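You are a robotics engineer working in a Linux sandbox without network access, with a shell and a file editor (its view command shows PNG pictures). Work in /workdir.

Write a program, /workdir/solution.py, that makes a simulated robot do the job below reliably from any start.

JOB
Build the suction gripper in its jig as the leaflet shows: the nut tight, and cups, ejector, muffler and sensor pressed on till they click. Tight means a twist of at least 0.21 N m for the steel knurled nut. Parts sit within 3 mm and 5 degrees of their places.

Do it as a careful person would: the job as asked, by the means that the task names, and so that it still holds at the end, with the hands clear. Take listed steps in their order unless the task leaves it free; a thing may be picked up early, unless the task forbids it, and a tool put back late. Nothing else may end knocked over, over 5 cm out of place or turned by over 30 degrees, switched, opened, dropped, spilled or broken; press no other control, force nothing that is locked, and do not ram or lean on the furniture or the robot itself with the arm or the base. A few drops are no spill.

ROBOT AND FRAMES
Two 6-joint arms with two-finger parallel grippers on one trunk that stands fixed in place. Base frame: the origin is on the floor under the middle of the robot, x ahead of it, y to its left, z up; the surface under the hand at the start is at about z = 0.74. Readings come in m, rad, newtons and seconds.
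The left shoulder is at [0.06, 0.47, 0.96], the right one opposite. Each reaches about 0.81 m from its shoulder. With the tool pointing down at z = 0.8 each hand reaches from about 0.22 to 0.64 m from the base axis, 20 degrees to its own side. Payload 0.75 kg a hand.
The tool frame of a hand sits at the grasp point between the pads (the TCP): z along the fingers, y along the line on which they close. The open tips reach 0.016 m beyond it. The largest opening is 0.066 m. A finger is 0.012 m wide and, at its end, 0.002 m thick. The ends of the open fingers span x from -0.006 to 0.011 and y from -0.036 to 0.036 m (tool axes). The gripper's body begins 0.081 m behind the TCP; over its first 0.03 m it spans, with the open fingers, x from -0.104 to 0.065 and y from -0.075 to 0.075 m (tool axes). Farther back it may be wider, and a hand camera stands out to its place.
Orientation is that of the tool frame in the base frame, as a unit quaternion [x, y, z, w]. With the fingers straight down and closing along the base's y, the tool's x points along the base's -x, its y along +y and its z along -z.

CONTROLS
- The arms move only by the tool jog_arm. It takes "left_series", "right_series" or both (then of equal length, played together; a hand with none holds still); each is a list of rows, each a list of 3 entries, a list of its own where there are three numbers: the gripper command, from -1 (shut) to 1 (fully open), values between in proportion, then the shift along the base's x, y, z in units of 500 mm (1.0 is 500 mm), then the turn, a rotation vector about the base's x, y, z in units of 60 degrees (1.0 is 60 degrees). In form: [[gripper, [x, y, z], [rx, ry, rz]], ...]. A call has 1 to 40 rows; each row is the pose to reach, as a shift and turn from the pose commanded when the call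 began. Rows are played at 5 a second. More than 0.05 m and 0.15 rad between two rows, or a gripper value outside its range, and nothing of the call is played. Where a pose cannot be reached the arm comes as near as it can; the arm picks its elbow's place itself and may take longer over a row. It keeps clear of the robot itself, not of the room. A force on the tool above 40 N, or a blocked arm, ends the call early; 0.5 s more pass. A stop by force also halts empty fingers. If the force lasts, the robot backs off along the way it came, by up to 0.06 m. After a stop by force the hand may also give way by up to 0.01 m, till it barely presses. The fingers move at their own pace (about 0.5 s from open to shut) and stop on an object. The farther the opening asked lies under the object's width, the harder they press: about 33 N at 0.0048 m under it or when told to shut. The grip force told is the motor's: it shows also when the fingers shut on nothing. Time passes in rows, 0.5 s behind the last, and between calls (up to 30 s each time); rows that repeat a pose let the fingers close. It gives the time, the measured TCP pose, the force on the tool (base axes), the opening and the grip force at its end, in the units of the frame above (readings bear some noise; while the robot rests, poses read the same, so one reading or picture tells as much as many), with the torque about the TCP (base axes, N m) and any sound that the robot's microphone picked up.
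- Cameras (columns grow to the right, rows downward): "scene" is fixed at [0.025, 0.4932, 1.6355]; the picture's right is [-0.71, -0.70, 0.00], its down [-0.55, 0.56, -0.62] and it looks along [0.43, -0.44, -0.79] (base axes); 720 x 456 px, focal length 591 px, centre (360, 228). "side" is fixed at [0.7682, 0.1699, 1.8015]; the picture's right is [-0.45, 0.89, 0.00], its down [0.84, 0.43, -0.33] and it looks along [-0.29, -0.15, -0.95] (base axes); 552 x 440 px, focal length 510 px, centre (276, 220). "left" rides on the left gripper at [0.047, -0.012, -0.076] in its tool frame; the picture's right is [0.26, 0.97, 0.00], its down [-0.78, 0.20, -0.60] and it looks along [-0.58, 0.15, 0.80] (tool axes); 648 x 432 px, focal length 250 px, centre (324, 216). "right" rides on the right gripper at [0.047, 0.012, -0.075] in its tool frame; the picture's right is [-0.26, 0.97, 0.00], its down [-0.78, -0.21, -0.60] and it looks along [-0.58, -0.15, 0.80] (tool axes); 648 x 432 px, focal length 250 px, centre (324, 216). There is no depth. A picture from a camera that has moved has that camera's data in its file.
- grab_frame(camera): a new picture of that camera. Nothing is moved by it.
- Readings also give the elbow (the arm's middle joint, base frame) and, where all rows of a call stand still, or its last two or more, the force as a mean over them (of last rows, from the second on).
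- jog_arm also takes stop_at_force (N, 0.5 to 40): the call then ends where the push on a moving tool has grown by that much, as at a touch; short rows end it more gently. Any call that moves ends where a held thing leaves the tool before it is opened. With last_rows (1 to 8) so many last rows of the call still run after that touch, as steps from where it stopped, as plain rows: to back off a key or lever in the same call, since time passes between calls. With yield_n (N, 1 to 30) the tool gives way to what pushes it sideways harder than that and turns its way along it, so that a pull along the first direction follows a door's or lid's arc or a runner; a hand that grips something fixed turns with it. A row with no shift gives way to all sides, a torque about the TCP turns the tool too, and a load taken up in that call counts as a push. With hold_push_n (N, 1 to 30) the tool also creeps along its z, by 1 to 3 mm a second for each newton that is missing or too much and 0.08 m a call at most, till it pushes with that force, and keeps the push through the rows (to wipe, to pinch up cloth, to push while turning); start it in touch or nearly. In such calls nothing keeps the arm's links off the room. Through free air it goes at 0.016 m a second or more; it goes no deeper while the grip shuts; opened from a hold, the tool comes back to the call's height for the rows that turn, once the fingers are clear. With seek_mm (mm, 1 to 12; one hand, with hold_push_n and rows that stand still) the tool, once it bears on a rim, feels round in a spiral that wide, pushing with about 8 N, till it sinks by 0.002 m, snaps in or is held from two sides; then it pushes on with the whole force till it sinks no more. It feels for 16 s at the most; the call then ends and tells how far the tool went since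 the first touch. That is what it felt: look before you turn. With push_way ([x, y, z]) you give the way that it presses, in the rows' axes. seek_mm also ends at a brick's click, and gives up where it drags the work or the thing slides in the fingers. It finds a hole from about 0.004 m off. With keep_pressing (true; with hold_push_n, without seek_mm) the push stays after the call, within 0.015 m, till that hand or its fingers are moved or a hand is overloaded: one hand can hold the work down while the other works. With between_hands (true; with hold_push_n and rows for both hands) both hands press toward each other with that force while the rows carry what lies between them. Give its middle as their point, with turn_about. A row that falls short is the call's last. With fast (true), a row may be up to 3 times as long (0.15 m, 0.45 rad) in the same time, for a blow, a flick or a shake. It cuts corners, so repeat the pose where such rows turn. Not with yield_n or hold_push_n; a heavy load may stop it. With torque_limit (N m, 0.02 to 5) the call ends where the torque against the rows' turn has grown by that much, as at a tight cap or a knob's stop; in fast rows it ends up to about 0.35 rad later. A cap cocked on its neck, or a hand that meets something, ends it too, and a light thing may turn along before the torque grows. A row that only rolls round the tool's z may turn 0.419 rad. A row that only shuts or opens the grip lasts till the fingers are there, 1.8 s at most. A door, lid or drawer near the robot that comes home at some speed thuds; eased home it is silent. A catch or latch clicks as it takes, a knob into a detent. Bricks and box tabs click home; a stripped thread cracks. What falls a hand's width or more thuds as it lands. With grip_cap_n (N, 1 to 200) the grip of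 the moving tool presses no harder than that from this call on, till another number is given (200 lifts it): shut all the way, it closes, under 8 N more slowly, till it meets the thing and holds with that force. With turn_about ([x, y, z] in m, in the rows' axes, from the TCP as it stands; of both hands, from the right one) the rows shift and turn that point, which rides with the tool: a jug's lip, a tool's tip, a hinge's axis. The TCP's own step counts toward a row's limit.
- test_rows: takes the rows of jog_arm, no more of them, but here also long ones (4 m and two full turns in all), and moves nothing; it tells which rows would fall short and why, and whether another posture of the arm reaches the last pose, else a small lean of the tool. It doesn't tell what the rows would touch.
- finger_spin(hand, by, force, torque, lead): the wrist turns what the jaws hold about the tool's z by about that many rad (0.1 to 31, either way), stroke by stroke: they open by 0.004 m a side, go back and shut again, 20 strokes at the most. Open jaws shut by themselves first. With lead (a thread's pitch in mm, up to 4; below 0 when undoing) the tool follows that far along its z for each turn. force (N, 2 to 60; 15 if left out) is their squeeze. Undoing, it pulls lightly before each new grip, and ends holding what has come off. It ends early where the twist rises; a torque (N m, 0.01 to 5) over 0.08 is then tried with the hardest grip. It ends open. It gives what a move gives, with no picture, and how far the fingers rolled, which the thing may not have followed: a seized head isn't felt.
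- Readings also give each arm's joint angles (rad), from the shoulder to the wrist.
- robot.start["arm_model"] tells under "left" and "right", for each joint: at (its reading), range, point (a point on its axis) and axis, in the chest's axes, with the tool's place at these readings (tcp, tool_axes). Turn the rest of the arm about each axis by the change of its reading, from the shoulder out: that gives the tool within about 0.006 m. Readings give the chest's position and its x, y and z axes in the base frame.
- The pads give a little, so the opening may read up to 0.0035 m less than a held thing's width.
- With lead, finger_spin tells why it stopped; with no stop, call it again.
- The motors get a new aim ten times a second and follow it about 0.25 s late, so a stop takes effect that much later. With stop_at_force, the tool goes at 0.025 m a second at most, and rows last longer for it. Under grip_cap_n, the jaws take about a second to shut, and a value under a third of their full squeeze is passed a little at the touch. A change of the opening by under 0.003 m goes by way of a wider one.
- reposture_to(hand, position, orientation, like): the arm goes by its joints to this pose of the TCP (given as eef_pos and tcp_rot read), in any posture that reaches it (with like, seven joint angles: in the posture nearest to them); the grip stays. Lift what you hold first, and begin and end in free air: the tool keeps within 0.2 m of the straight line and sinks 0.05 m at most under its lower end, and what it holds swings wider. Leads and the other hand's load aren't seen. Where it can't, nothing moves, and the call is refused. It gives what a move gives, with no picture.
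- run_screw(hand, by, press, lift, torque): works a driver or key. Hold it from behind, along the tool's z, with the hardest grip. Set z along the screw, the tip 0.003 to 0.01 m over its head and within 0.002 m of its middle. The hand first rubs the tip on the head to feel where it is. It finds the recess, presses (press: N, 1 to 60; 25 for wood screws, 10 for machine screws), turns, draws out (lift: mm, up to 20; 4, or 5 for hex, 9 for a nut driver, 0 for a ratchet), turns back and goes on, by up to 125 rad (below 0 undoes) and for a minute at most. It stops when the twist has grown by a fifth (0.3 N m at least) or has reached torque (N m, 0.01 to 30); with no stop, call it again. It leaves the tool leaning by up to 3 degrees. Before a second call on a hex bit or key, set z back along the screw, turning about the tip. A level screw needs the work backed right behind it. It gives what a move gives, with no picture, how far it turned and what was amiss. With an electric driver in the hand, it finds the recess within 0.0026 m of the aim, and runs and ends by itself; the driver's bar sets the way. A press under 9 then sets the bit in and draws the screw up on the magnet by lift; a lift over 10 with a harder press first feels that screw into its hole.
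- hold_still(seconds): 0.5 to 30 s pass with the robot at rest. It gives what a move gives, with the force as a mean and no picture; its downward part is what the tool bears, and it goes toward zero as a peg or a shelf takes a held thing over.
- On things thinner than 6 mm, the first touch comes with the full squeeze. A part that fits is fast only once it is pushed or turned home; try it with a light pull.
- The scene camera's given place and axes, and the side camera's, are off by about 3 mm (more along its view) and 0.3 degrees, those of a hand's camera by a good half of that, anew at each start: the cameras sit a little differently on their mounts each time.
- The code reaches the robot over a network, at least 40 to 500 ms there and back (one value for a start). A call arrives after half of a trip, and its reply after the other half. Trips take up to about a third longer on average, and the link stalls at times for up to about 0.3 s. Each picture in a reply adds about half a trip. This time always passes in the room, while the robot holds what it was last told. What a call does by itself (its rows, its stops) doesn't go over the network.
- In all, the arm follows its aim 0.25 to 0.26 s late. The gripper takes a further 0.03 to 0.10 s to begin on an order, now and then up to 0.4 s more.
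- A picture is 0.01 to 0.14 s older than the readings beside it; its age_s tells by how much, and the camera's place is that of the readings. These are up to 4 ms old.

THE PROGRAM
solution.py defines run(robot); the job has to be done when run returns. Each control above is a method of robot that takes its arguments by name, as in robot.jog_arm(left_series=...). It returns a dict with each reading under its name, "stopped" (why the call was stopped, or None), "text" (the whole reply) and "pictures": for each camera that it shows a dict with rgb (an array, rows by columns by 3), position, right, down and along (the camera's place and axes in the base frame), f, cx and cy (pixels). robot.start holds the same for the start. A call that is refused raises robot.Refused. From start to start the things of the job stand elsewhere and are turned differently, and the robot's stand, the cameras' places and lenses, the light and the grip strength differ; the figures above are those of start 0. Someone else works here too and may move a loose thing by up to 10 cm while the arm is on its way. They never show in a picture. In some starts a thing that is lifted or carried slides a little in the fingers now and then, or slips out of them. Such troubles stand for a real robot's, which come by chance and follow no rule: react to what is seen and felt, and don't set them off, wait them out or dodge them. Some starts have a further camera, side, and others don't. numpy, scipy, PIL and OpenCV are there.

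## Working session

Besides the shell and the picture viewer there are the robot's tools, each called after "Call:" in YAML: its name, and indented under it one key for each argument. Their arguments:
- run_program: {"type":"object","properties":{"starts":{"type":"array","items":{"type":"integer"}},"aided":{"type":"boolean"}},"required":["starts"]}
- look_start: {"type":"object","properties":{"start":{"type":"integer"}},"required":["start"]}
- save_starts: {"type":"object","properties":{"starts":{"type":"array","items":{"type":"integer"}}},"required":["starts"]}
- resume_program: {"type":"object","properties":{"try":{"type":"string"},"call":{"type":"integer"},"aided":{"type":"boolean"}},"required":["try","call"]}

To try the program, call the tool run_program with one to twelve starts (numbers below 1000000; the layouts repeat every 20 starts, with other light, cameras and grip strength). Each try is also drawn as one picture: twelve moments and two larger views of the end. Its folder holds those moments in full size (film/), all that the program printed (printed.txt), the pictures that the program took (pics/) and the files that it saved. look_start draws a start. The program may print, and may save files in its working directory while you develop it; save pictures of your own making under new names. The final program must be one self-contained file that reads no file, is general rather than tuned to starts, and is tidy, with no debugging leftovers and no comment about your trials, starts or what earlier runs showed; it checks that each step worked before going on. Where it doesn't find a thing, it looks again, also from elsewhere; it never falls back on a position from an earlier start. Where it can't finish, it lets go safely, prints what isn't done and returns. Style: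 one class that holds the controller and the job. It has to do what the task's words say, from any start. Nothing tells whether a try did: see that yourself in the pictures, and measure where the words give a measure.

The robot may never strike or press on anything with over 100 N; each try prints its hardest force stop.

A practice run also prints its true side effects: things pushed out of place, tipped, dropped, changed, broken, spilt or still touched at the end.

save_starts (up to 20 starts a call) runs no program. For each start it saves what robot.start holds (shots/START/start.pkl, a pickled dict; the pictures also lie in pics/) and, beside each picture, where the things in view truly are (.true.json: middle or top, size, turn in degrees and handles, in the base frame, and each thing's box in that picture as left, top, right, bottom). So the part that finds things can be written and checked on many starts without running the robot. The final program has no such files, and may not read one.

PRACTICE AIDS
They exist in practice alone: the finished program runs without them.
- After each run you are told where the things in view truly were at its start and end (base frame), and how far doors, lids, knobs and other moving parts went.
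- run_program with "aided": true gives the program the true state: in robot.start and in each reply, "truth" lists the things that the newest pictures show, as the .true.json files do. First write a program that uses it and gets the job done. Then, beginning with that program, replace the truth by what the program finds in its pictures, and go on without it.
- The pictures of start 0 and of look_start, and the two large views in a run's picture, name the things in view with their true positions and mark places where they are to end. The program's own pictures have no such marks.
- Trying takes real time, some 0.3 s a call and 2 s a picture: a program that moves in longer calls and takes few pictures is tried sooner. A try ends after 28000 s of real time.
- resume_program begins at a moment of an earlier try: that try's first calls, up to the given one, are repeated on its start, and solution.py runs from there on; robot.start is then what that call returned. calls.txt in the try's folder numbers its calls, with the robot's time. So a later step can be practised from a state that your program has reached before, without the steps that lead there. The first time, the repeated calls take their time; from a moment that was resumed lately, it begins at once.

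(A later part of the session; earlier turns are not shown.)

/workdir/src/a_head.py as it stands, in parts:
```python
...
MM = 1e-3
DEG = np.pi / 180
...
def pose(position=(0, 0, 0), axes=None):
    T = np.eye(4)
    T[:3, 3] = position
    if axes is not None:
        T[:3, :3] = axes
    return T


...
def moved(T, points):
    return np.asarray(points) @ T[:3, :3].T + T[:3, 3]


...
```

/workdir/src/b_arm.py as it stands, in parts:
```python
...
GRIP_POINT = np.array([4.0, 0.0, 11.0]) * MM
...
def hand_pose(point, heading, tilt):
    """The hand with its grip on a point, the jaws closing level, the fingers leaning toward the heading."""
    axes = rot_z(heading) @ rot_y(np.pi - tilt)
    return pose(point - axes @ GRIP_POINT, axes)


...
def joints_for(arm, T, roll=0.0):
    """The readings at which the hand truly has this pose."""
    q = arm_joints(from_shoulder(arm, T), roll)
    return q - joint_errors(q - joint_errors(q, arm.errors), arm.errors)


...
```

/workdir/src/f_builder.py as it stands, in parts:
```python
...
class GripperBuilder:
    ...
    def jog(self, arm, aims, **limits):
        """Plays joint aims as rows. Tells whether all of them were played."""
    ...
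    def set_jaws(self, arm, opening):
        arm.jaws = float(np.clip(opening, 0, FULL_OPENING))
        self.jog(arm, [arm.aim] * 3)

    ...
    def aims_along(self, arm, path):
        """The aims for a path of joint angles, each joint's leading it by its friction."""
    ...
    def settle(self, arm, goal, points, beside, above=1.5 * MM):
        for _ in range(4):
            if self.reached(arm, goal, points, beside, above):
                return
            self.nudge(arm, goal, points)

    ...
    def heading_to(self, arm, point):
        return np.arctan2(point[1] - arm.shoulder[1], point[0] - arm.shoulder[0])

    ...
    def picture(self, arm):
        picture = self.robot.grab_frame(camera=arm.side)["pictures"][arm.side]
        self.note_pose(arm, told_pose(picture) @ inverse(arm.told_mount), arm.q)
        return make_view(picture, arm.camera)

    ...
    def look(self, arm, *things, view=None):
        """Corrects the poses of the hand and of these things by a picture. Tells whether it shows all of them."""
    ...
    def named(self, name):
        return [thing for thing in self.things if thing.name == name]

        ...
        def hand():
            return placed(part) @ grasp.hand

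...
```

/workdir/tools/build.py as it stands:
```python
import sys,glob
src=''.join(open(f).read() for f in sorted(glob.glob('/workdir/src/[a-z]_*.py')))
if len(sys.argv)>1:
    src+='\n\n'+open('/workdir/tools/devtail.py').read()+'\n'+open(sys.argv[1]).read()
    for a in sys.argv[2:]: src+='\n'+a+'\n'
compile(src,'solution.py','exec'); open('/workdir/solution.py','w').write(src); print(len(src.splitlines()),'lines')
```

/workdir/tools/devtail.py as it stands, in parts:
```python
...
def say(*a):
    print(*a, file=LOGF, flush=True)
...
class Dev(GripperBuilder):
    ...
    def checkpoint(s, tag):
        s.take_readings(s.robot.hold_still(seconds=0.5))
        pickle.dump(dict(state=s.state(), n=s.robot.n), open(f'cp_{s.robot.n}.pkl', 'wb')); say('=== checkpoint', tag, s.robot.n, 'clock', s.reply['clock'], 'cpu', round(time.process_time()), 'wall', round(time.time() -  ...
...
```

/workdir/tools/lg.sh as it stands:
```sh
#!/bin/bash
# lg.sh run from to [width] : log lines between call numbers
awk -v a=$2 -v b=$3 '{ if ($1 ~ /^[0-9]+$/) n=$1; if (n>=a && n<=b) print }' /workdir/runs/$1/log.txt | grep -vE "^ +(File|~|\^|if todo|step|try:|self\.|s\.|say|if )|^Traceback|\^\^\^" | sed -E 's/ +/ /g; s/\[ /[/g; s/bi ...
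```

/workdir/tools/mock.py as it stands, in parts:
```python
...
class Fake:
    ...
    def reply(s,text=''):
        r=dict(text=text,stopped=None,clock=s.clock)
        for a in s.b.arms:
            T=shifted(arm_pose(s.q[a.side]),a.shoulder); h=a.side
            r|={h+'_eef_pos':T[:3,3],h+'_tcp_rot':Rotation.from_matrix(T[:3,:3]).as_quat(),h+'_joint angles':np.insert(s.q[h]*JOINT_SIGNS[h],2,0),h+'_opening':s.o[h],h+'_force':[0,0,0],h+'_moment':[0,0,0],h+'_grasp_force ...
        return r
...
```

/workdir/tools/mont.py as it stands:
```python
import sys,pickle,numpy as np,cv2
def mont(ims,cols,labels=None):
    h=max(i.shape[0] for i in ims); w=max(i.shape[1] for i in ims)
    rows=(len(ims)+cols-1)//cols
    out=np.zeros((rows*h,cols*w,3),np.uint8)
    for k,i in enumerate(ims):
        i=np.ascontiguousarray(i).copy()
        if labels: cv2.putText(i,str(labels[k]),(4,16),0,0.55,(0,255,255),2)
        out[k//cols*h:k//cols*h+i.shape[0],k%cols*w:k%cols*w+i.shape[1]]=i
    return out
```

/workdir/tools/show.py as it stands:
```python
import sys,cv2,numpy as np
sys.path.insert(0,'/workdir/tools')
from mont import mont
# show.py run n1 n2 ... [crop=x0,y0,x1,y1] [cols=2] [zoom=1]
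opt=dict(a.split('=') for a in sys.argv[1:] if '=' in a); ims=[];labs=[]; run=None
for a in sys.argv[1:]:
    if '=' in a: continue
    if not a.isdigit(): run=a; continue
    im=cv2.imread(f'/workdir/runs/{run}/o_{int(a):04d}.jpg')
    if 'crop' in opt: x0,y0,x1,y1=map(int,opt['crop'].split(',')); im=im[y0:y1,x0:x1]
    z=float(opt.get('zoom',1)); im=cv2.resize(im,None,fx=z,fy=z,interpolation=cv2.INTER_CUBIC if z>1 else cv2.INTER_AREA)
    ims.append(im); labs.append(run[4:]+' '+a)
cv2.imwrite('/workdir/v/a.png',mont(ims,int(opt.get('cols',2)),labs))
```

```bash
cd /workdir; tools/lg.sh 026_start3 284 335 210; grep -E "sweep turn|still|#|checkpoint" runs/026_start3/log.txt | sed -E 's/ +/ /g; s/\[ /[/g; s/ ?\]/]/g' | cut -c1-260
```

```text
285 glide right by [0. 0. 25.71] miss [-1.6 -1.49 -0.31] qerr [-0. -2. 3. 5. 7. -4.] F [-1.2, -3.6, -6.9]
287 glide right by [1.14 0.73 -43.96] miss [-0.1 -0.86 3.17] qerr [-1. -5. -4. -8. 10. 2.] F [3.3, 1.6, -0.3]
287 travel right tcp [499.44 -256.85 835.21] q [0.23 0.65 1.52 0.66 1.14 -1.97] miss [-0.1 -0.86 3.17] t 598.7
288 look right anch hand [-1.58 -0.33 0.36 -0.42 0.01 0.24] sup 0.77
 nut ok [0.74 0.73] v1.0 moved [0.49 0.37 0.01 -0. -0.01 -0.] at [491.8 -228.53 740.] true [489. -233. 747.] yaw -4.0 tilt 0 d [-2.8 -4.47 -0.5]
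289 glide right by [-5.25 15.24 -54.33] miss [-2.84 -0.21 0.7] qerr [1. -5. 8. -2. 3. -1.] F [-9.9, -1.7, -0.4]
290 look right anch hand [0.26 0.01 -0.03 -0.08 -0.03 0.03] sup 0.75
 nut ok [0.69 0.62] v1.0 moved [0.13 -0.04 0.01 0.01 -0.02 0.] at [491.8 -228.39 740.01] true [489. -233. 747.] yaw -4.0 tilt 0 d [-2.81 -4.6 -0.51]
291 nudge [-2.48 0.36 0.54] -> [0.28 -0.52 -0.09] want [-0. -0. 0. 0. -13. -0.] got [-1. -1. 1. 1. -13. -1.]
292 glide right by [-2.05 7.41 -20.22] miss [-0.49 -0.39 0.58] qerr [-0. -1. 0. -3. 3. 3.] F [7.3, 1.5, -2.6]
293 look right anch hand [0.46 0.06 0.38 -0.02 -0.04 -0.02] sup 0.76
 nut ok [0.65 0.54] v1.0 moved [-0.86 -0.08 0.08 0.01 -0.02 0.] at [492.1 -229.2 740.09] true [489. -233. 747.] yaw -4.0 tilt 0 d [-3.11 -3.79 -0.59]
294 nudge [-0.53 1.48 0.53] -> [-0.79 -0.25 -0.05] want [-1. -0. 1. -8. -4. 4.] got [-2. -1. 2. -6. -1. 0.]
295 jaws 0.0 -> 30.6 force 25.9
296 look right anch hand [0.16 0.03 0.07 -0.02 -0.01 0.] sup 0.76
 nut ok [0.62 0.54] v1.0 moved [0.26 -0.01 0.06 0. -0.02 0.] at [492.04 -228.95 740.15] true [489. -233. 748.] yaw -4.0 tilt 0 d [-3.05 -4.04 0.35]
297 glide right by [0. 0. 25.] miss [-1.31 -0.04 -2.35] qerr [-0. 5. 1. 2. 1. -5.] F [6.0, 0.8, -3.2]
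298 glide right by [0. 0. 105.] miss [0.27 -0.06 -0.8] qerr [0. 3. -3. -2. 2. 1.] F [-1.8, 0.2, -8.0]
300 glide right by [1.91 -1.3 -27.76] miss [0.52 2.27 0.04] qerr [1. 8. -14. 5. 5. 1.] F [-5.0, -4.7, -2.7]
300 travel right tcp [521.1 24.56 863.26] q [0.85 0.87 0.99 -0.11 0.62 0.08] miss [0.52 2.27 0.04] t 624.1
301 look right anch hand [0.39 0.13 0.09 0.25 0.04 -0.16] sup 0.75
 nut ok [0.62 0.71] v1.0 moved [-0.04 -0.06 -0.04 0.21 -0.47 0.] at [522.88 26.78 841.76] true [525. 23. 850.] yaw -62.0 tilt 0 d [2.15 -3.71 0.74]
302 glide right by [8.28 6.67 -32.73] miss [0.85 -0.12 3.52] qerr [-1. -7. 4. 2. -3. 1.] F [-3.3, -3.3, -0.7]
303 look right anch hand [-0.01 -0.1 -0.13 -0.03 0.12 0.01] sup 0.70
 nut ok [0.59 0.65] v1.0 moved [0.03 -0.01 -0.04 0.14 -0.04 0.] at [531.89 33.49 812.86] true [535. 29. 821.] yaw -62.0 tilt 0 d [3.11 -4.43 0.64]
304 nudge [0.82 0.24 3.86] -> [0.41 0.2 -0.69] want [-0. 6. -0. 4. -1. -9.] got [-0. 8. -0. 4. -4. -11.]
305 bear nut 2.4 [-0.4 -0.2 16.3] -> [0.4 0.2 8.2 0.3 -0.4 -0.] F [-3.3, -5.2, 4.7] 
306 look right anch hand [0.25 -0.8 -0.18 -0.12 0.18 -0.07] sup 0.66
 nut ok [0.58 0.65] v1.0 moved [-0.08 -0.03 0.04 -0. -0.26 0.] at [531.86 33.69 800.74] true [534. 30. 808.] yaw -62.0 tilt 0 d [2.16 -3.61 -0.24]
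307 bear nut 3 [0.1 -0.3 8.7] -> [0.5 -0.7 8.1 0.3 -0.6 0.] F [4.3, 5.7, 8.9] 
308 look right anch hand [0.29 -0.02 -0.37 -0.05 -0.02 0.14] sup 0.67
 nut ok [0.58 0.64] v1.0 moved [-0.1 0.1 0.03 0.08 0.32 -0.01] at [531.96 33.76 800.57] true [535. 30. 808.] yaw -62.0 tilt 0 d [3.04 -3.68 -0.07]
=== checkpoint on stud 309 clock 637.6 cpu 7 wall 738
310 sweep first True miss [1.14 0.36 3.53] qerr [-1. -5. 0. 1. -2. -7.] F [-18.4, -26.0, 6.0] M [0.23, 0.03, 0.18] open 30.6 t 639.6
311 look right anch hand [0.82 -0.09 -0.03 0.04 -0.31 -0.28] sup 0.60
 nut ok [0.59 0.63] v1.0 moved [-0.12 -0.08 -0. -0.07 0.69 -0.] at [532.01 33.86 800.46] true [536. 31. 809.] yaw -83.0 tilt 1 d [4.01 -2.82 1.05]
313 jaws 43.4 -> 43.5 force 0.2
314 glide right by [-14.87 -6.95 47.23] miss [-2.23 0.56 -0.17] qerr [4. -3. 6. -4. 0. 7.] F [-1.2, -1.1, -2.1]
315 look right anch hand [-0.59 0.17 0.41 0.07 -0.03 -0.06] sup 0.66
 nut ok [0.65 0.77] v1.0 moved [-0. -0.22 0.13 0.06 -0.48 0.] at [531.62 33.61 800.59] true [535. 30. 808.] yaw -83.0 tilt 0 d [3.45 -3.6 -0.09]
=== checkpoint let go 316 clock 646.9 cpu 9 wall 755
317 travel right tcp [367.17 -432.06 951.9] q [0.16 -0.11 2.07 -0.07 1.19 0.19] miss [3.17 0.34 0.9] t 652.1
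318 travel left tcp [516.89 30.99 860.85] q [-0.9 0.92 0.86 0.49 1.05 -1.13] miss [-1.27 -2.31 -0.14] t 657.2
319 look left anch hand [-0.16 -0.68 -0.18 -0. 0.24 -0.25] sup 0.65
 nut ok [0.66 0.82] v1.0 moved [-0.14 -0.15 0.24 0.18 -0.36 0.] at [531.48 33.67 800.7] true [535. 30. 808.] yaw -83.0 tilt 0 d [3.56 -3.65 -0.2]
320 glide left by [12.96 3.63 -37.82] miss [0.76 1.32 -1.13] qerr [3. 1. 2. -3. -2. 3.] F [-5.7, 7.9, -1.1]
321 look left anch hand [0.58 -0.02 -0.14 -0.02 0.07 0.04] sup 0.67
 nut ok [0.67 0.71] v1.0 moved [-0.1 -0.11 -0.03 0.17 -0.38 0.] at [531.52 33.71 800.67] true [535. 30. 808.] yaw -83.0 tilt 0 d [3.53 -3.69 -0.17]
322 jaws 0.0 -> 30.7 force 25.1
323 sweep turn 0 True miss [-0.48 0.19 -1.56] qerr [-3. -2. 5. 10. -6. -3.] F [-23.1, 14.8, 1.6] M [-0.1, -0.44, 0.21] open 30.7 t 669.1
324 jaws 43.4 -> 43.9 force 0.1
325 look left anch hand [-1.29 0.57 0.04 -0.26 -0. -0.38] sup 0.66
 nut ok [0.67 0.66] v1.0 moved [-0.07 -0.03 0.15 -0.05 -0.46 -0.] at [531.54 33.8 800.85] true [535. 30. 808.] yaw 188.0 tilt 0 d [3.52 -3.81 -0.35]
326 sweep back True miss [-1.38 0.09 -0.48] qerr [-1. -3. 7. -2. -1. 1.] F [-15.8, 20.2, 1.1] M [-0.33, -0.07, -0.18] open 43.9 t 675.8
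327 look left anch hand [0.36 0.1 0.43 0.12 0.06 -0.02] sup 0.67
 nut ok [0.67 0.71] v1.0 moved [-0.06 -0. -0.5 -0.04 -0.38 0.] at [531.56 33.83 800.35] true [535. 30. 808.] yaw 188.0 tilt 0 d [3.49 -3.83 0.15]
328 nudge [-2.02 -0.18 -0.8] -> [-0.29 -0.62 -0.07] want [-0. 0. 0. 12. -5. -9.] got [-0. 0. 1. 11. -7. -10.]
329 jaws 0.0 -> 31.1 force 25.7
330 sweep turn 1 True miss [-0.09 0.67 -0.] qerr [1. -7. 15. -4. -11. 8.] F [-20.4, 13.3, 1.3] M [-0.05, -0.39, 0.22] open 31.1 t 686.1
331 jaws 43.4 -> 43.8 force 0.0
332 sweep back True miss [-0.93 -0.2 -1.] qerr [-0. -3. 8. -3. -6. 1.] F [-16.0, 20.8, 1.8] M [-0.34, -0.06, -0.17] open 43.8 t 692.6
333 look left anch hand [-0.09 -0.22 0.02 0. 0.07 0.03] sup 0.66
 nut ok [0.67 0.7] v1.0 moved [-0.05 -0.09 -0.31 -0.06 -0.1 0.] at [531.57 33.73 800.04] true [535. 30. 808.] yaw 99.0 tilt 0 d [3.44 -3.74 0.46]
334 jaws 0.0 -> 30.5 force 25.9
335 sweep turn 2 True miss [-0.16 0.46 -0.62] qerr [-2. -7. 15. 5. -13. -3.] F [-19.0, 11.6, 1.3] M [-0.1, -0.42, 0.24] open 30.5 t 700.3
=== checkpoint on stud 309 clock 637.6 cpu 7 wall 738
=== checkpoint let go 316 clock 646.9 cpu 9 wall 755
323 sweep turn 0 True miss [-0.48 0.19 -1.56] qerr [-3. -2. 5. 10. -6. -3.] F [-23.1, 14.8, 1.6] M [-0.1, -0.44, 0.21] open 30.7 t 669.1
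330 sweep turn 1 True miss [-0.09 0.67 -0.] qerr [1. -7. 15. -4. -11. 8.] F [-20.4, 13.3, 1.3] M [-0.05, -0.39, 0.22] open 31.1 t 686.1
335 sweep turn 2 True miss [-0.16 0.46 -0.62] qerr [-2. -7. 15. 5. -13. -3.] F [-19.0, 11.6, 1.3] M [-0.1, -0.42, 0.24] open 30.5 t 700.3
343 sweep turn 3 True miss [-0.02 0.88 -0.58] qerr [-1. -1. 2. 10. -1. -5.] F [-22.9, 15.3, 1.8] M [-0.11, -0.38, 0.17] open 30.5 t 721.0
348 sweep turn 4 True miss [-0.45 0.21 -0.72] qerr [-2. 1. -2. 9. 3. -2.] F [-22.2, 13.5, 2.1] M [-0.17, -0.49, 0.21] open 30.5 t 733.2
354 sweep turn 5 True miss [-0.74 -0.22 0.02] qerr [-3. -6. 11. 4. -9. 2.] F [-18.0, 10.1, 0.5] M [-0.14, -0.4, 0.25] open 30.6 t 749.5
359 sweep turn 6 True miss [-0.7 0.95 -1.11] qerr [-1. -5. 13. 2. -8. 9.] F [-21.0, 12.2, 0.7] M [-0.05, -0.54, 0.22] open 30.6 t 764.1
366 sweep turn 7 True miss [-0.58 0.19 -1.84] qerr [-0. -1. 8. -2. -7. 11.] F [-19.9, 12.4, -0.6] M [-0.16, -0.51, 0.24] open 30.3 t 781.5
371 sweep turn 8 True miss [-0.01 0.67 -0.69] qerr [-0. -1. 3. 3. -1. 9.] F [-22.9, 13.6, 1.1] M [-0.15, -0.4, 0.24] open 30.3 t 795.5
377 sweep turn 9 True miss [-0.39 -0.12 1.36] qerr [-1. -11. 18. -3. -14. 10.] F [-21.0, 14.1, 3.1] M [0.02, -0.21, 0.18] open 30.8 t 809.8
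383 sweep turn 10 True miss [-0.2 -0.78 -0.35] qerr [-3. -0. 1. 6. -4. 1.] F [-23.4, 13.9, 2.4] M [-0.12, -0.43, 0.21] open 30.5 t 824.0
389 sweep turn 11 True miss [-0.47 0.47 0.04] qerr [-2. -10. 18. 4. -14. 5.] F [-22.1, 13.0, 2.3] M [-0.1, -0.37, 0.21] open 30.6 t 838.3
398 sweep turn 12 True miss [-0.46 -0.82 2.16] qerr [-1. 2. -12. 3. 12. 0.] F [-23.7, 14.7, 3.8] M [-0.15, -0.35, 0.21] open 30.2 t 860.4
405 sweep turn 13 True miss [-0.39 -0.08 1.58] qerr [-2. -8. 10. 5. -7. 6.] F [-22.4, 14.0, 3.6] M [-0.03, -0.38, 0.2] open 30.4 t 877.5
410 sweep turn 14 True miss [-0.25 0.51 -0.48] qerr [-1. -3. 7. 3. -4. 10.] F [-21.8, 12.9, -0.4] M [-0.12, -0.65, 0.21] open 30.5 t 889.6
416 sweep turn 15 True miss [-0.93 -0.75 -0.95] qerr [-4. 4. -8. 9. 6. 2.] F [-22.6, 14.7, 3.0] M [-0.18, -0.45, 0.19] open 30.4 t 905.3
421 sweep turn 16 True miss [0.2 0.51 -0.44] qerr [0. 1. -3. 4. 2. 4.] F [-14.4, 8.7, 2.9] M [-0.06, -0.31, 0.16] open 30.4 t 917.0
427 sweep turn 17 True miss [-1.18 -0.24 -0.94] qerr [-3. -3. 9. 3. -6. 8.] F [-21.4, 12.9, -0.2] M [-0.1, -0.48, 0.24] open 30.3 t 933.0
432 sweep turn 18 True miss [-0.16 0.23 -1.13] qerr [-0. -2. 8. -1. -7. 19.] F [-21.8, 12.9, 2.1] M [-0.08, -0.62, 0.26] open 30.5 t 947.0
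439 sweep turn 19 True miss [-0.1 0.3 -2.24] qerr [-2. 3. -2. 10. -1. 7.] F [-22.6, 13.2, 1.0] M [-0.12, -0.56, 0.2] open 30.3 t 961.8
444 sweep turn 20 True miss [0.3 0.26 -0.26] qerr [-0. 2. -5. 4. 3. 5.] F [-23.3, 15.5, 2.8] M [-0.15, -0.43, 0.22] open 30.2 t 973.8
=== checkpoint stroke 20 447 clock 980.9 cpu 21 wall 1230
450 sweep turn 21 True miss [-0.13 0.21 -0.54] qerr [-1. 0. 1. 3. -0. 14.] F [-20.2, 13.3, 0.5] M [-0.09, -0.64, 0.22] open 30.4 t 989.1
455 sweep turn 22 True miss [-0.41 0.45 -0.67] qerr [-1. -2. 4. 6. -2. 8.] F [-21.1, 13.9, 1.3] M [-0.15, -0.41, 0.2] open 30.6 t 1001.2
462 sweep turn 23 True miss [0.41 0.42 -1.06] qerr [1. 4. -4. 2. 2. 2.] F [-22.2, 12.5, 1.2] M [0.02, -0.63, 0.4] open 30.3 t 1019.8
468 sweep turn 24 True miss [0.41 1.13 0.01] qerr [1. -3. 6. 2. -4. -5.] F [-21.3, 13.9, 2.9] M [-0.07, -0.43, 0.35] open 31.2 t 1034.0
474 sweep turn 25 True miss [0.07 2.61 -1.52] qerr [1. -6. 15. 6. -8. -5.] F [-22.8, 15.7, 2.8] M [-0.02, -0.38, 0.38] open 31.2 t 1048.9
480 sweep turn 26 True miss [0.12 1.05 -0.37] qerr [1. -3. 8. -0. -5. 0.] F [-22.7, 14.2, 2.1] M [-0.07, -0.34, 0.41] open 30.8 t 1065.1
=== checkpoint stroke 26 483 clock 1072.7 cpu 24 wall 1369
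487 sweep turn 27 True miss [0.36 2.43 -1.95] qerr [2. -4. 13. 3. -8. -6.] F [-22.3, 14.6, 2.0] M [0.0, -0.48, 0.4] open 30.9 t 1082.0
493 sweep turn 28 True miss [-0.11 2.16 -1.3] qerr [1. -7. 18. 3. -11. -6.] F [-21.0, 13.5, 2.4] M [-0.09, -0.4, 0.42] open 31.2 t 1098.4
499 sweep turn 29 True miss [-0.08 1.86 -1.56] qerr [1. -1. 5. 6. -1. -8.] F [-23.6, 15.3, 2.3] M [-0.05, -0.36, 0.42] open 31.2 t 1113.1
505 sweep turn 30 True miss [-0.03 -0.53 -0.14] qerr [-2. 1. -2. 6. -1. -11.] F [-4.6, 2.1, 2.5] M [0.12, 0.0, 0.26] open 31.2 t 1127.5
512 sweep turn 31 True miss [0.35 1.03 -1.23] qerr [1. 2. -1. 4. 1. -12.] F [-21.7, 13.2, 2.0] M [-0.07, -0.35, 0.45] open 31.1 t 1143.8
518 sweep turn 32 True miss [0.13 1.34 -1.42] qerr [-0. 1. 0. 9. 1. -15.] F [-23.9, 15.6, 1.4] M [-0.03, -0.39, 0.47] open 31.1 t 1160.1
523 sweep turn 33 True miss [0.13 1.07 -0.11] qerr [-1. -2. 2. 10. 0. -19.] F [-22.6, 15.0, 2.3] M [-0.04, -0.38, 0.46] open 31.0 t 1174.7
529 sweep turn 34 True miss [0.16 1.67 -1.29] qerr [1. 3. -5. 8. 7. -12.] F [-22.7, 15.1, 2.4] M [-0.06, -0.39, 0.45] open 31.0 t 1189.3
534 sweep turn 35 True miss [0.16 1.21 -0.9] qerr [1. 1. -1. 4. 2. -10.] F [-22.8, 14.1, 1.6] M [-0.02, -0.4, 0.48] open 31.0 t 1201.8
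539 sweep turn 36 True miss [0.02 1.97 -0.44] qerr [2. -3. 7. 4. -0. -12.] F [-21.9, 14.2, 1.3] M [-0.03, -0.42, 0.48] open 31.1 t 1216.0
545 sweep turn 37 True miss [-0.09 2.03 -0.54] qerr [1. -1. 2. 6. 4. -11.] F [-23.2, 15.1, 1.4] M [-0.05, -0.41, 0.49] open 31.0 t 1230.2
551 sweep turn 38 True miss [-0.02 0.9 -0.37] qerr [-0. -2. 3. 5. -1. -14.] F [-23.3, 14.5, 1.3] M [-0.04, -0.32, 0.48] open 31.0 t 1247.1
557 sweep turn 39 True miss [-0.17 0.3 -0.65] qerr [-1. -1. 2. 5. -2. -18.] F [-23.0, 15.1, 3.2] M [-0.01, -0.39, 0.48] open 31.2 t 1263.8
562 sweep turn 40 True miss [0.36 1.97 -1.46] qerr [2. 1. -0. 7. 3. -14.] F [-22.9, 15.4, 2.5] M [-0.02, -0.37, 0.48] open 31.1 t 1276.0
567 sweep turn 41 True miss [0.03 2.19 -0.55] qerr [0. -3. 5. 10. 1. -21.] F [-23.8, 14.6, 2.3] M [-0.01, -0.32, 0.51] open 31.4 t 1290.0
572 sweep turn 42 True miss [0.01 -0.17 -0.29] qerr [-1. 4. -8. 7. 6. -18.] F [-23.1, 14.5, 2.5] M [-0.02, -0.41, 0.47] open 30.8 t 1305.0
578 sweep turn 43 True miss [0.14 1.2 -0.6] qerr [0. -2. 5. 5. -3. -15.] F [-24.0, 14.3, 2.2] M [-0.06, -0.34, 0.51] open 31.0 t 1320.3
583 sweep turn 44 True miss [-0.2 0.99 -0.97] qerr [-1. -1. 3. 9. -1. -21.] F [-22.8, 13.4, 1.9] M [-0.07, -0.39, 0.52] open 31.1 t 1334.9
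588 sweep turn 45 True miss [0.52 2.39 -0.39] qerr [1. -4. 6. 9. -1. -18.] F [-23.3, 15.8, 3.2] M [-0.05, -0.35, 0.51] open 31.1 t 1347.1
593 sweep turn 46 True miss [0.41 1.64 -0.63] qerr [-0. 0. -2. 12. 3. -22.] F [-21.9, 15.2, 3.2] M [-0.12, -0.32, 0.51] open 31.2 t 1361.7
598 sweep turn 47 True miss [0.54 0.74 -0.69] qerr [-1. 6. -14. 14. 11. -26.] F [-23.8, 15.1, 3.6] M [-0.05, -0.31, 0.52] open 31.1 t 1376.0
```

```bash
cd /workdir; awk '/sweep turn/{k=$4} /nut ok/{ if(k!=last){ match($0,/at \[[^]]*\]/); a=substr($0,RSTART,RLENGTH); match($0,/true \[[^]]*\] yaw [-0-9.]* tilt [0-9]*/); print k, a, substr($0,RSTART,RLENGTH); last=k} }' runs/026_start3/log.txt | sed -E 's/ +/ /g' | awk 'NR%1==0' | cut -c1-100 | paste - - ; python3 tools/show.py 026_start3 308 315 327 460 602 596 crop=250,230,720,600 cols=3 zoom=1.2
```

```text
1 at [531.57 33.73 800.04] true [535. 30. 808.] yaw 99.0 tilt 0	2 at [531.62 33.6 799.6 ] true [535. 30. 807.] yaw 11.0 tilt 0
3 at [531.61 33.46 799.23] true [535. 30. 807.] yaw -77.0 tilt 0	4 at [531.52 33.48 798.87] true [535. 30. 807.] yaw 193.0 tilt 0
5 at [531.55 33.4 798.47] true [535. 30. 806.] yaw 104.0 tilt 0	6 at [531.43 33.73 798.68] true [535. 30. 806.] yaw 14.0 tilt 0
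7 at [531.48 33.29 797.56] true [535. 30. 805.] yaw -76.0 tilt 0	8 at [531.52 33.22 797.25] true [535. 30. 805.] yaw 194.0 tilt 0
9 at [531.62 33.34 796.84] true [535. 30. 805.] yaw 104.0 tilt 0	10 at [531.52 33.3 796.5 ] true [535. 30. 804.] yaw 14.0 tilt 0
11 at [531.52 33.13 796.07] true [535. 30. 804.] yaw -76.0 tilt 0	12 at [531.23 33.66 796.52] true [535. 30. 804.] yaw 194.0 tilt 0
13 at [531.55 33.27 795.18] true [535. 30. 803.] yaw 104.0 tilt 0	14 at [531.55 33.09 794.76] true [535. 30. 803.] yaw 14.0 tilt 0
15 at [531.51 33.13 794.38] true [535. 30. 802.] yaw -77.0 tilt 0	16 at [531.57 33.1 794.09] true [535. 30. 802.] yaw 194.0 tilt 0
17 at [531.52 33.25 793.62] true [535. 30. 802.] yaw 103.0 tilt 0	18 at [531.07 33.59 794.07] true [535. 30. 801.] yaw 14.0 tilt 0
19 at [531.49 33.43 792.86] true [535. 30. 801.] yaw -76.0 tilt 0	20 at [531.47 33.42 792.51] true [535. 30. 801.] yaw 194.0 tilt 0
21 at [531.51 33.32 792.19] true [535. 30. 800.] yaw 104.0 tilt 0	22 at [531.35 33.88 791.98] true [535. 30. 800.] yaw 14.0 tilt 0
23 at [531.31 33.92 791.75] true [535. 30. 799.] yaw -75.0 tilt 0	24 at [531.17 33.78 791.84] true [535. 30. 799.] yaw -86.0 tilt 0
25 at [531.4 33.94 791.66] true [535. 30. 799.] yaw -86.0 tilt 0	26 at [531.43 33.95 791.69] true [535. 30. 799.] yaw -87.0 tilt 0
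27 at [531.37 33.96 791.66] true [535. 30. 799.] yaw -87.0 tilt 0	28 at [531.38 33.91 791.66] true [535. 30. 799.] yaw -87.0 tilt 0
29 at [531.39 33.94 791.65] true [535. 30. 799.] yaw -88.0 tilt 0	30 at [531.18 33.82 791.85] true [535. 30. 799.] yaw -89.0 tilt 0
31 at [531.41 33.97 791.65] true [535. 30. 799.] yaw -89.0 tilt 0	32 at [531.45 33.95 791.63] true [535. 30. 799.] yaw -90.0 tilt 0
33 at [531.39 33.93 791.69] true [535. 30. 799.] yaw 270.0 tilt 0	34 at [531.43 33.97 791.65] true [535. 30. 799.] yaw 269.0 tilt 0
35 at [531.4 34. 791.67] true [535. 30. 799.] yaw 269.0 tilt 0	36 at [531.22 33.89 791.88] true [535. 30. 799.] yaw 269.0 tilt 0
37 at [531.47 33.96 791.69] true [535. 30. 799.] yaw 268.0 tilt 0	38 at [531.42 33.95 791.66] true [535. 30. 799.] yaw 268.0 tilt 0
39 at [531.43 33.95 791.67] true [535. 30. 799.] yaw 268.0 tilt 0	40 at [531.42 33.98 791.67] true [535. 30. 799.] yaw 267.0 tilt 0
41 at [531.4 33.98 791.66] true [535. 30. 799.] yaw 267.0 tilt 0	42 at [531.28 33.86 791.84] true [535. 30. 799.] yaw 267.0 tilt 0
43 at [531.38 33.99 791.67] true [535. 30. 799.] yaw 266.0 tilt 0	44 at [531.44 33.99 791.63] true [535. 30. 799.] yaw 266.0 tilt 0
45 at [531.39 34.02 791.65] true [535. 30. 799.] yaw 266.0 tilt 0	46 at [531.39 34.02 791.64] true [535. 30. 799.] yaw 266.0 tilt 0
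47 at [531.41 33.88 791.62] true [535. 30. 799.] yaw 265.0 tilt 0	[ WARN:0@0.085] global loadsave.cpp:275 findDecoder imread_('/workdir/runs/026_start3/o_0460.jpg'): can't open/read file: check file path/integrity
Traceback (most recent call last):
  File "/workdir/tools/show.py", line 10, in <module>
    if 'crop' in opt: x0,y0,x1,y1=map(int,opt['crop'].split(',')); im=im[y0:y1,x0:x1]
                                                                      ~~^^^^^^^^^^^^^
TypeError: 'NoneType' object is not subscriptable
```

View /workdir/v/a.png

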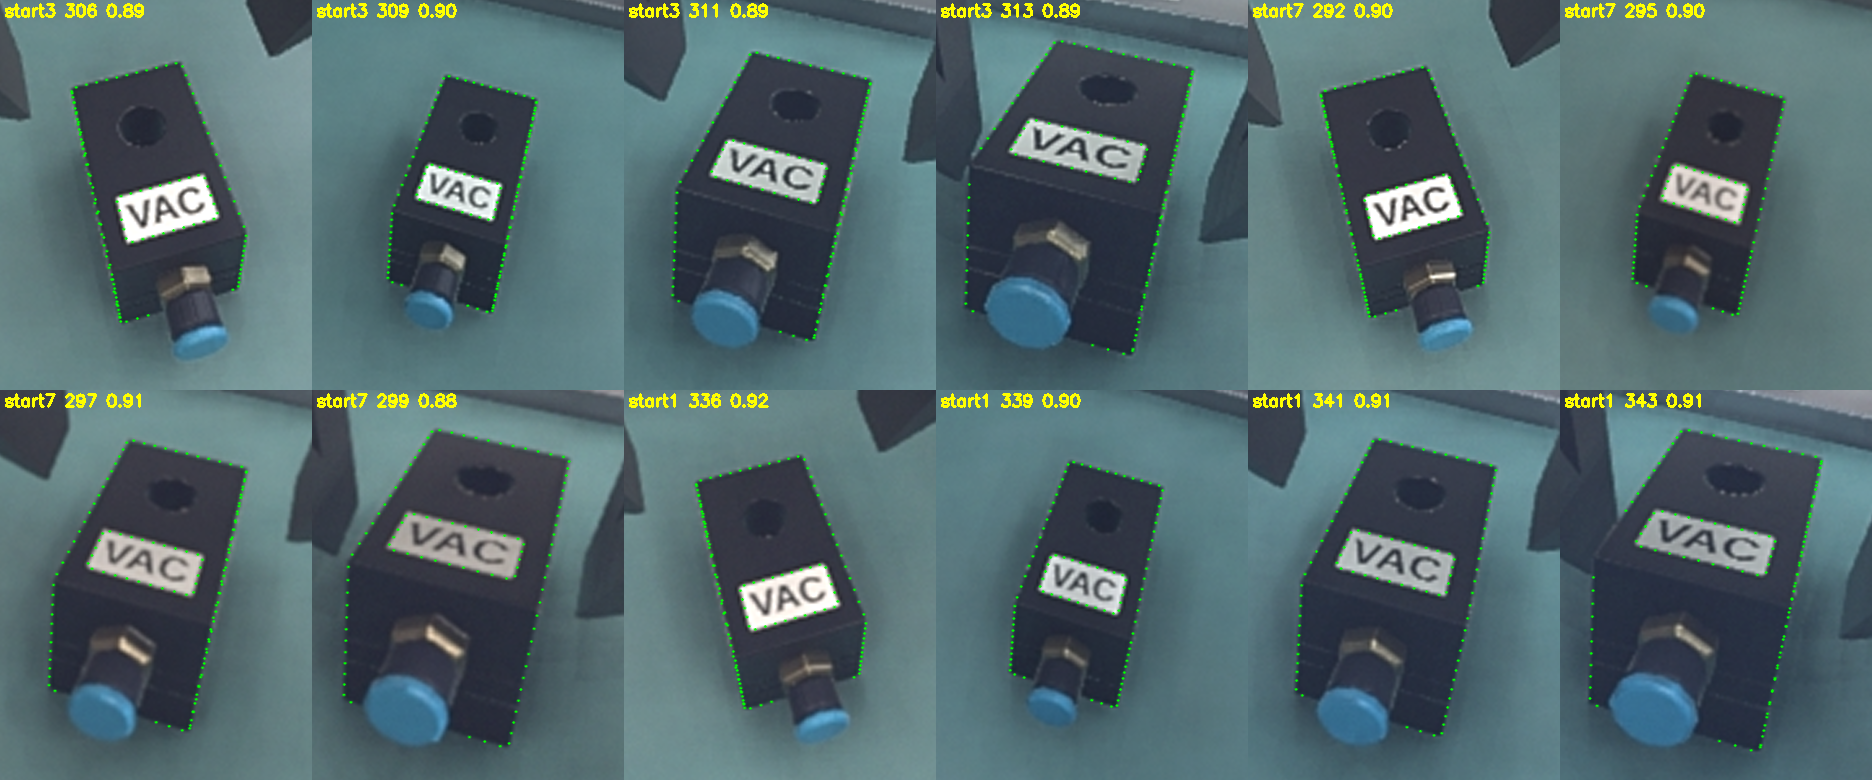

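```bash
cd /workdir; cat > exp8.py <<'E'
def job(b):
    nut=b.named('nut')[0]; seat=b.jig.T@pose((0,0,0.052)); b.seat=seat
    def truth():
        t=[t for t in b.robot.truth if 'nut' in t['name']]; return t[0]['yaw']+90 if t else None
    def sweep(arm,point,tilt,h0,h1,tag,**k):
        path=[arm.q]
        for h in np.linspace(h0,h1,int(abs(h1-h0)/0.11)+2)[1:]: path.append(joints_for(arm,hand_pose(point,h,tilt),path[-1][3]))
        aims=b.aims_along(arm,path); ok=b.jog(arm,aims+aims[-1:],**k); T=arm.hand.T
        say(b.robot.n,'sweep',tag,'h',round((np.arctan2(-T[0,1],T[1,1])-mid)/DEG,1),'lag',((arm.q-arm.aim)*1e3).round(0),'M',b.reply[arm.side+'_moment'],'open',round(arm.opening*1e3,1),'miss',(moved(T,GRIP_POINT)-point)*1e3); return ok
    def steps(arm,point,tilt,hs,tag):
        path=[arm.q]+[joints_for(arm,hand_pose(point,h,tilt),arm.q[3]) for h in hs]
        for k,aim in enumerate(b.aims_along(arm,path)[2:]):
            b.jog(arm,[aim]); T=arm.hand.T
            if k%4==3: b.picture(arm)
            say(b.robot.n,'step',tag,'h',round((np.arctan2(-T[0,1],T[1,1])-mid)/DEG,1),'lag',((arm.q-arm.aim)*1e3).round(0),'M',b.reply[arm.side+'_moment'],'open',round(arm.opening*1e3,1),'nut',truth())
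    arm=b.left; mid=b.heading_to(arm,seat[:3,3]); h0,h1,tilt=mid+45*DEG,mid-45*DEG,32*DEG
    grip=lambda z=10.5: np.r_[seat[:2,3],seat[2,3]+z*MM]
    b.set_jaws(arm,0)
    sweep(arm,grip(11),tilt,h0,mid+20*DEG,'to20')
    steps(arm,grip(11),tilt,mid+np.arange(17,-20,-3)*DEG,'free')
    sweep(arm,grip(11),tilt,mid-19*DEG,h1,'rest')
    b.set_jaws(arm,0.0434); sweep(arm,grip(),tilt,h1,h0,'back'); b.look(arm,nut); b.set_jaws(arm,0)
    sweep(arm,grip(),tilt,h0,h1,'turn'); b.set_jaws(arm,0.0434)
    sweep(arm,grip(),tilt,h1,mid+30*DEG,'back'); b.look(arm,nut); b.settle(arm,hand_pose(grip(),mid+30*DEG,tilt),[GRIP_POINT],1.5*MM,1.5*MM); b.set_jaws(arm,0)
    steps(arm,grip(),tilt,mid+np.arange(28,-35,-2)*DEG,'tight'); b.set_jaws(arm,0.0434)
    sweep(arm,grip(8),tilt,mid-34*DEG,mid+20*DEG,'back'); b.look(arm,nut); 
    p=grip(8.5)+0.003*np.array([np.cos(mid),np.sin(mid),0])*0
    b.settle(arm,hand_pose(p,mid+20*DEG,tilt),[GRIP_POINT],1.5*MM,1.2*MM); b.set_jaws(arm,0)
    steps(arm,p,tilt,mid+np.arange(18,-20,-2)*DEG,'deep'); b.set_jaws(arm,0.0434)
    b.look(arm,nut); b.checkpoint('x')
E
python3 tools/build.py exp8.py "RESUME='/workdir/runs/026_start3/cp_447.pkl'"; python3 tools/show.py 026_start3 308 315 327 448 602 596 crop=250,230,720,600 cols=3 zoom=1.2
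```

```text
1698 lines
```

View /workdir/v/a.png

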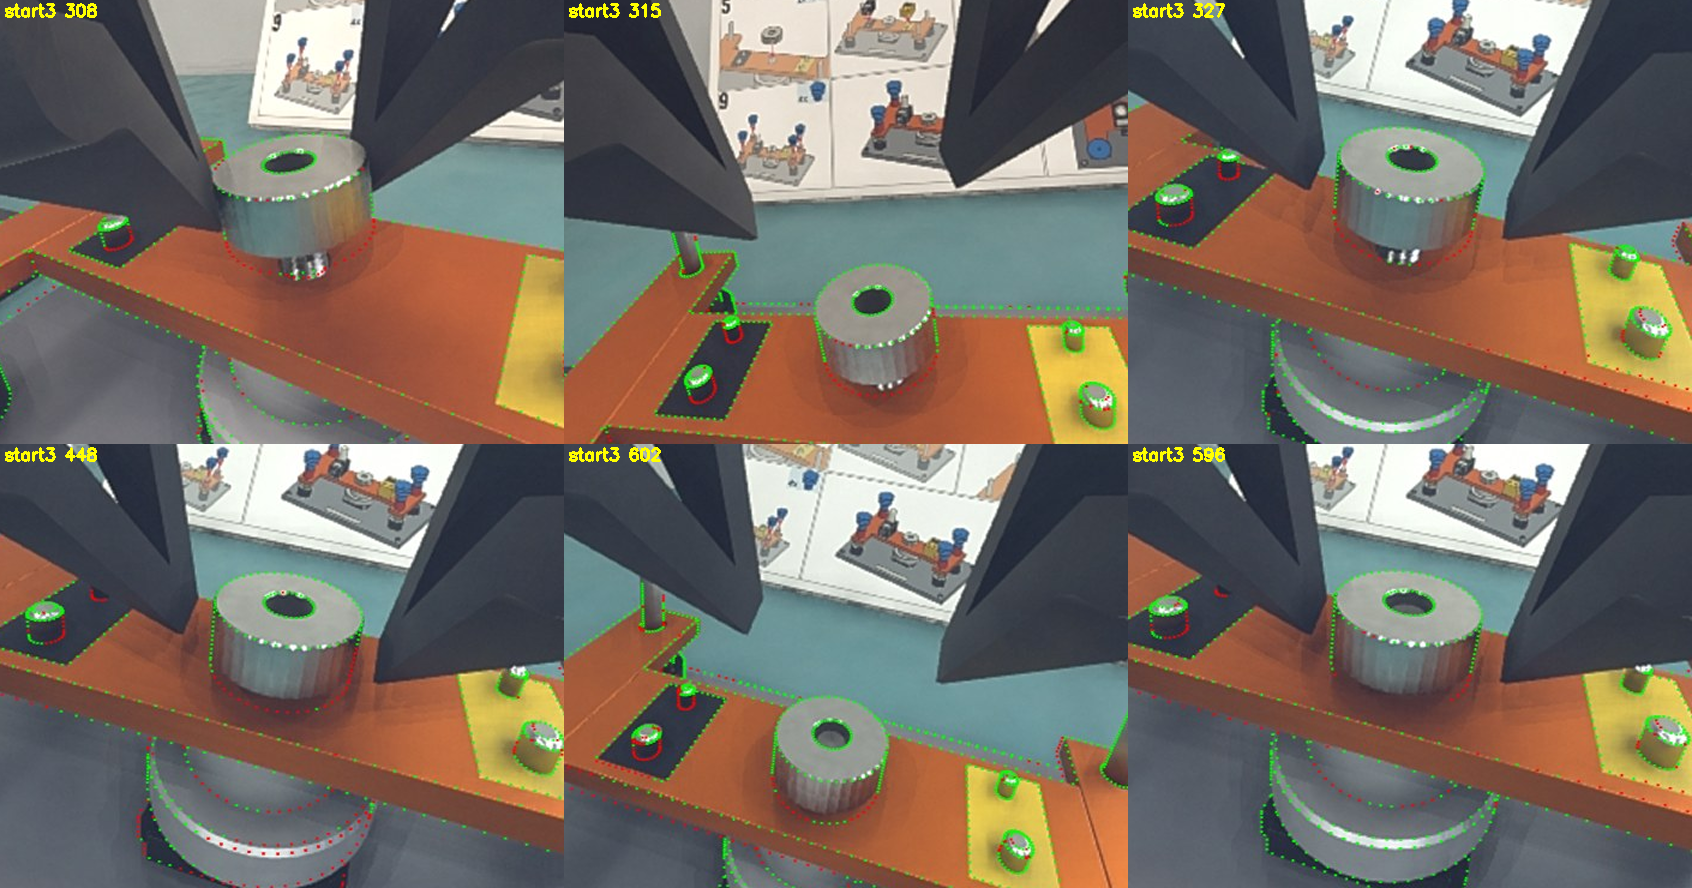

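Call:
resume_program:
  try: "026_start3"
  call: 447
  aided: true

```text
start 3: the program ran to its end; ended at 1077 s after 100 calls; force stops 0; side effects: none; picture: runs/027_start3/film.png
truly, at the start (base frame, m): round tool flange middle [0.399, -0.139, 0.767], turned -58.0 degrees; orange gripper frame middle [0.63, -0.214, 0.761], turned -75.0 degrees; steel cup stem middle [0.53, 0.381, 0.779], turned -86.0 degrees; red spring sleeve middle [0.471, 0.378, 0.758], turned -86.0 degrees; steel cup stem middle [0.534, 0.327, 0.779], turned -86.0 degrees; red spring sleeve middle [0.474, 0.323, 0.758], turned -86.0 degrees; steel cup stem middle [0.538, 0.272, 0.779], turned -86.0 degrees; red spring sleeve middle [0.478, 0.268, 0.758], turned -86.0 degrees; steel cup stem middle [0.541, 0.217, 0.779], turned -86.0 degrees; red spring sleeve middle [0.481, 0.213, 0.758], turned -86.0 degrees; blue suction cup middle [0.411, 0.374, 0.764], turned -86.0 degrees; blue suction cup middle [0.414, 0.319, 0.764], turned -86.0 degrees; blue suction cup middle [0.418, 0.264, 0.764], turned -86.0 degrees; blue suction cup middle [0.421, 0.209, 0.764], turned -86.0 degrees; steel knurled nut middle [0.489, -0.233, 0.747], turned -94.0 degrees; black vacuum ejector middle [0.378, -0.301, 0.752], turned -67.0 degrees
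truly, at the end (base frame, m): round tool flange middle [0.535, 0.03, 0.777], turned -2.0 degrees; orange gripper frame middle [0.535, 0.031, 0.791], turned -91.0 degrees; red spring sleeve middle [0.47, 0.378, 0.758], turned -86.0 degrees; steel cup stem middle [0.584, 0.12, 0.793], turned -109.0 degrees; red spring sleeve middle [0.473, 0.323, 0.758], turned -86.0 degrees; steel cup stem middle [0.504, -0.06, 0.793], turned -135.0 degrees; red spring sleeve middle [0.477, 0.268, 0.758], turned -86.0 degrees; steel cup stem middle [0.566, -0.06, 0.793], turned -124.0 degrees; red spring sleeve middle [0.481, 0.213, 0.758], turned -86.0 degrees; blue suction cup middle [0.41, 0.374, 0.764], turned -86.0 degrees; blue suction cup middle [0.413, 0.319, 0.764], turned -86.0 degrees; blue suction cup middle [0.417, 0.264, 0.764], turned -86.0 degrees; blue suction cup middle [0.421, 0.209, 0.764], turned -86.0 degrees; steel knurled nut middle [0.535, 0.03, 0.799], turned -168.0 degrees; black vacuum ejector middle [0.378, -0.301, 0.752], turned -67.0 degrees; yellow vacuum sensor middle [0.48, -0.326, 0.752], turned -75.0 degrees
calls 547
```

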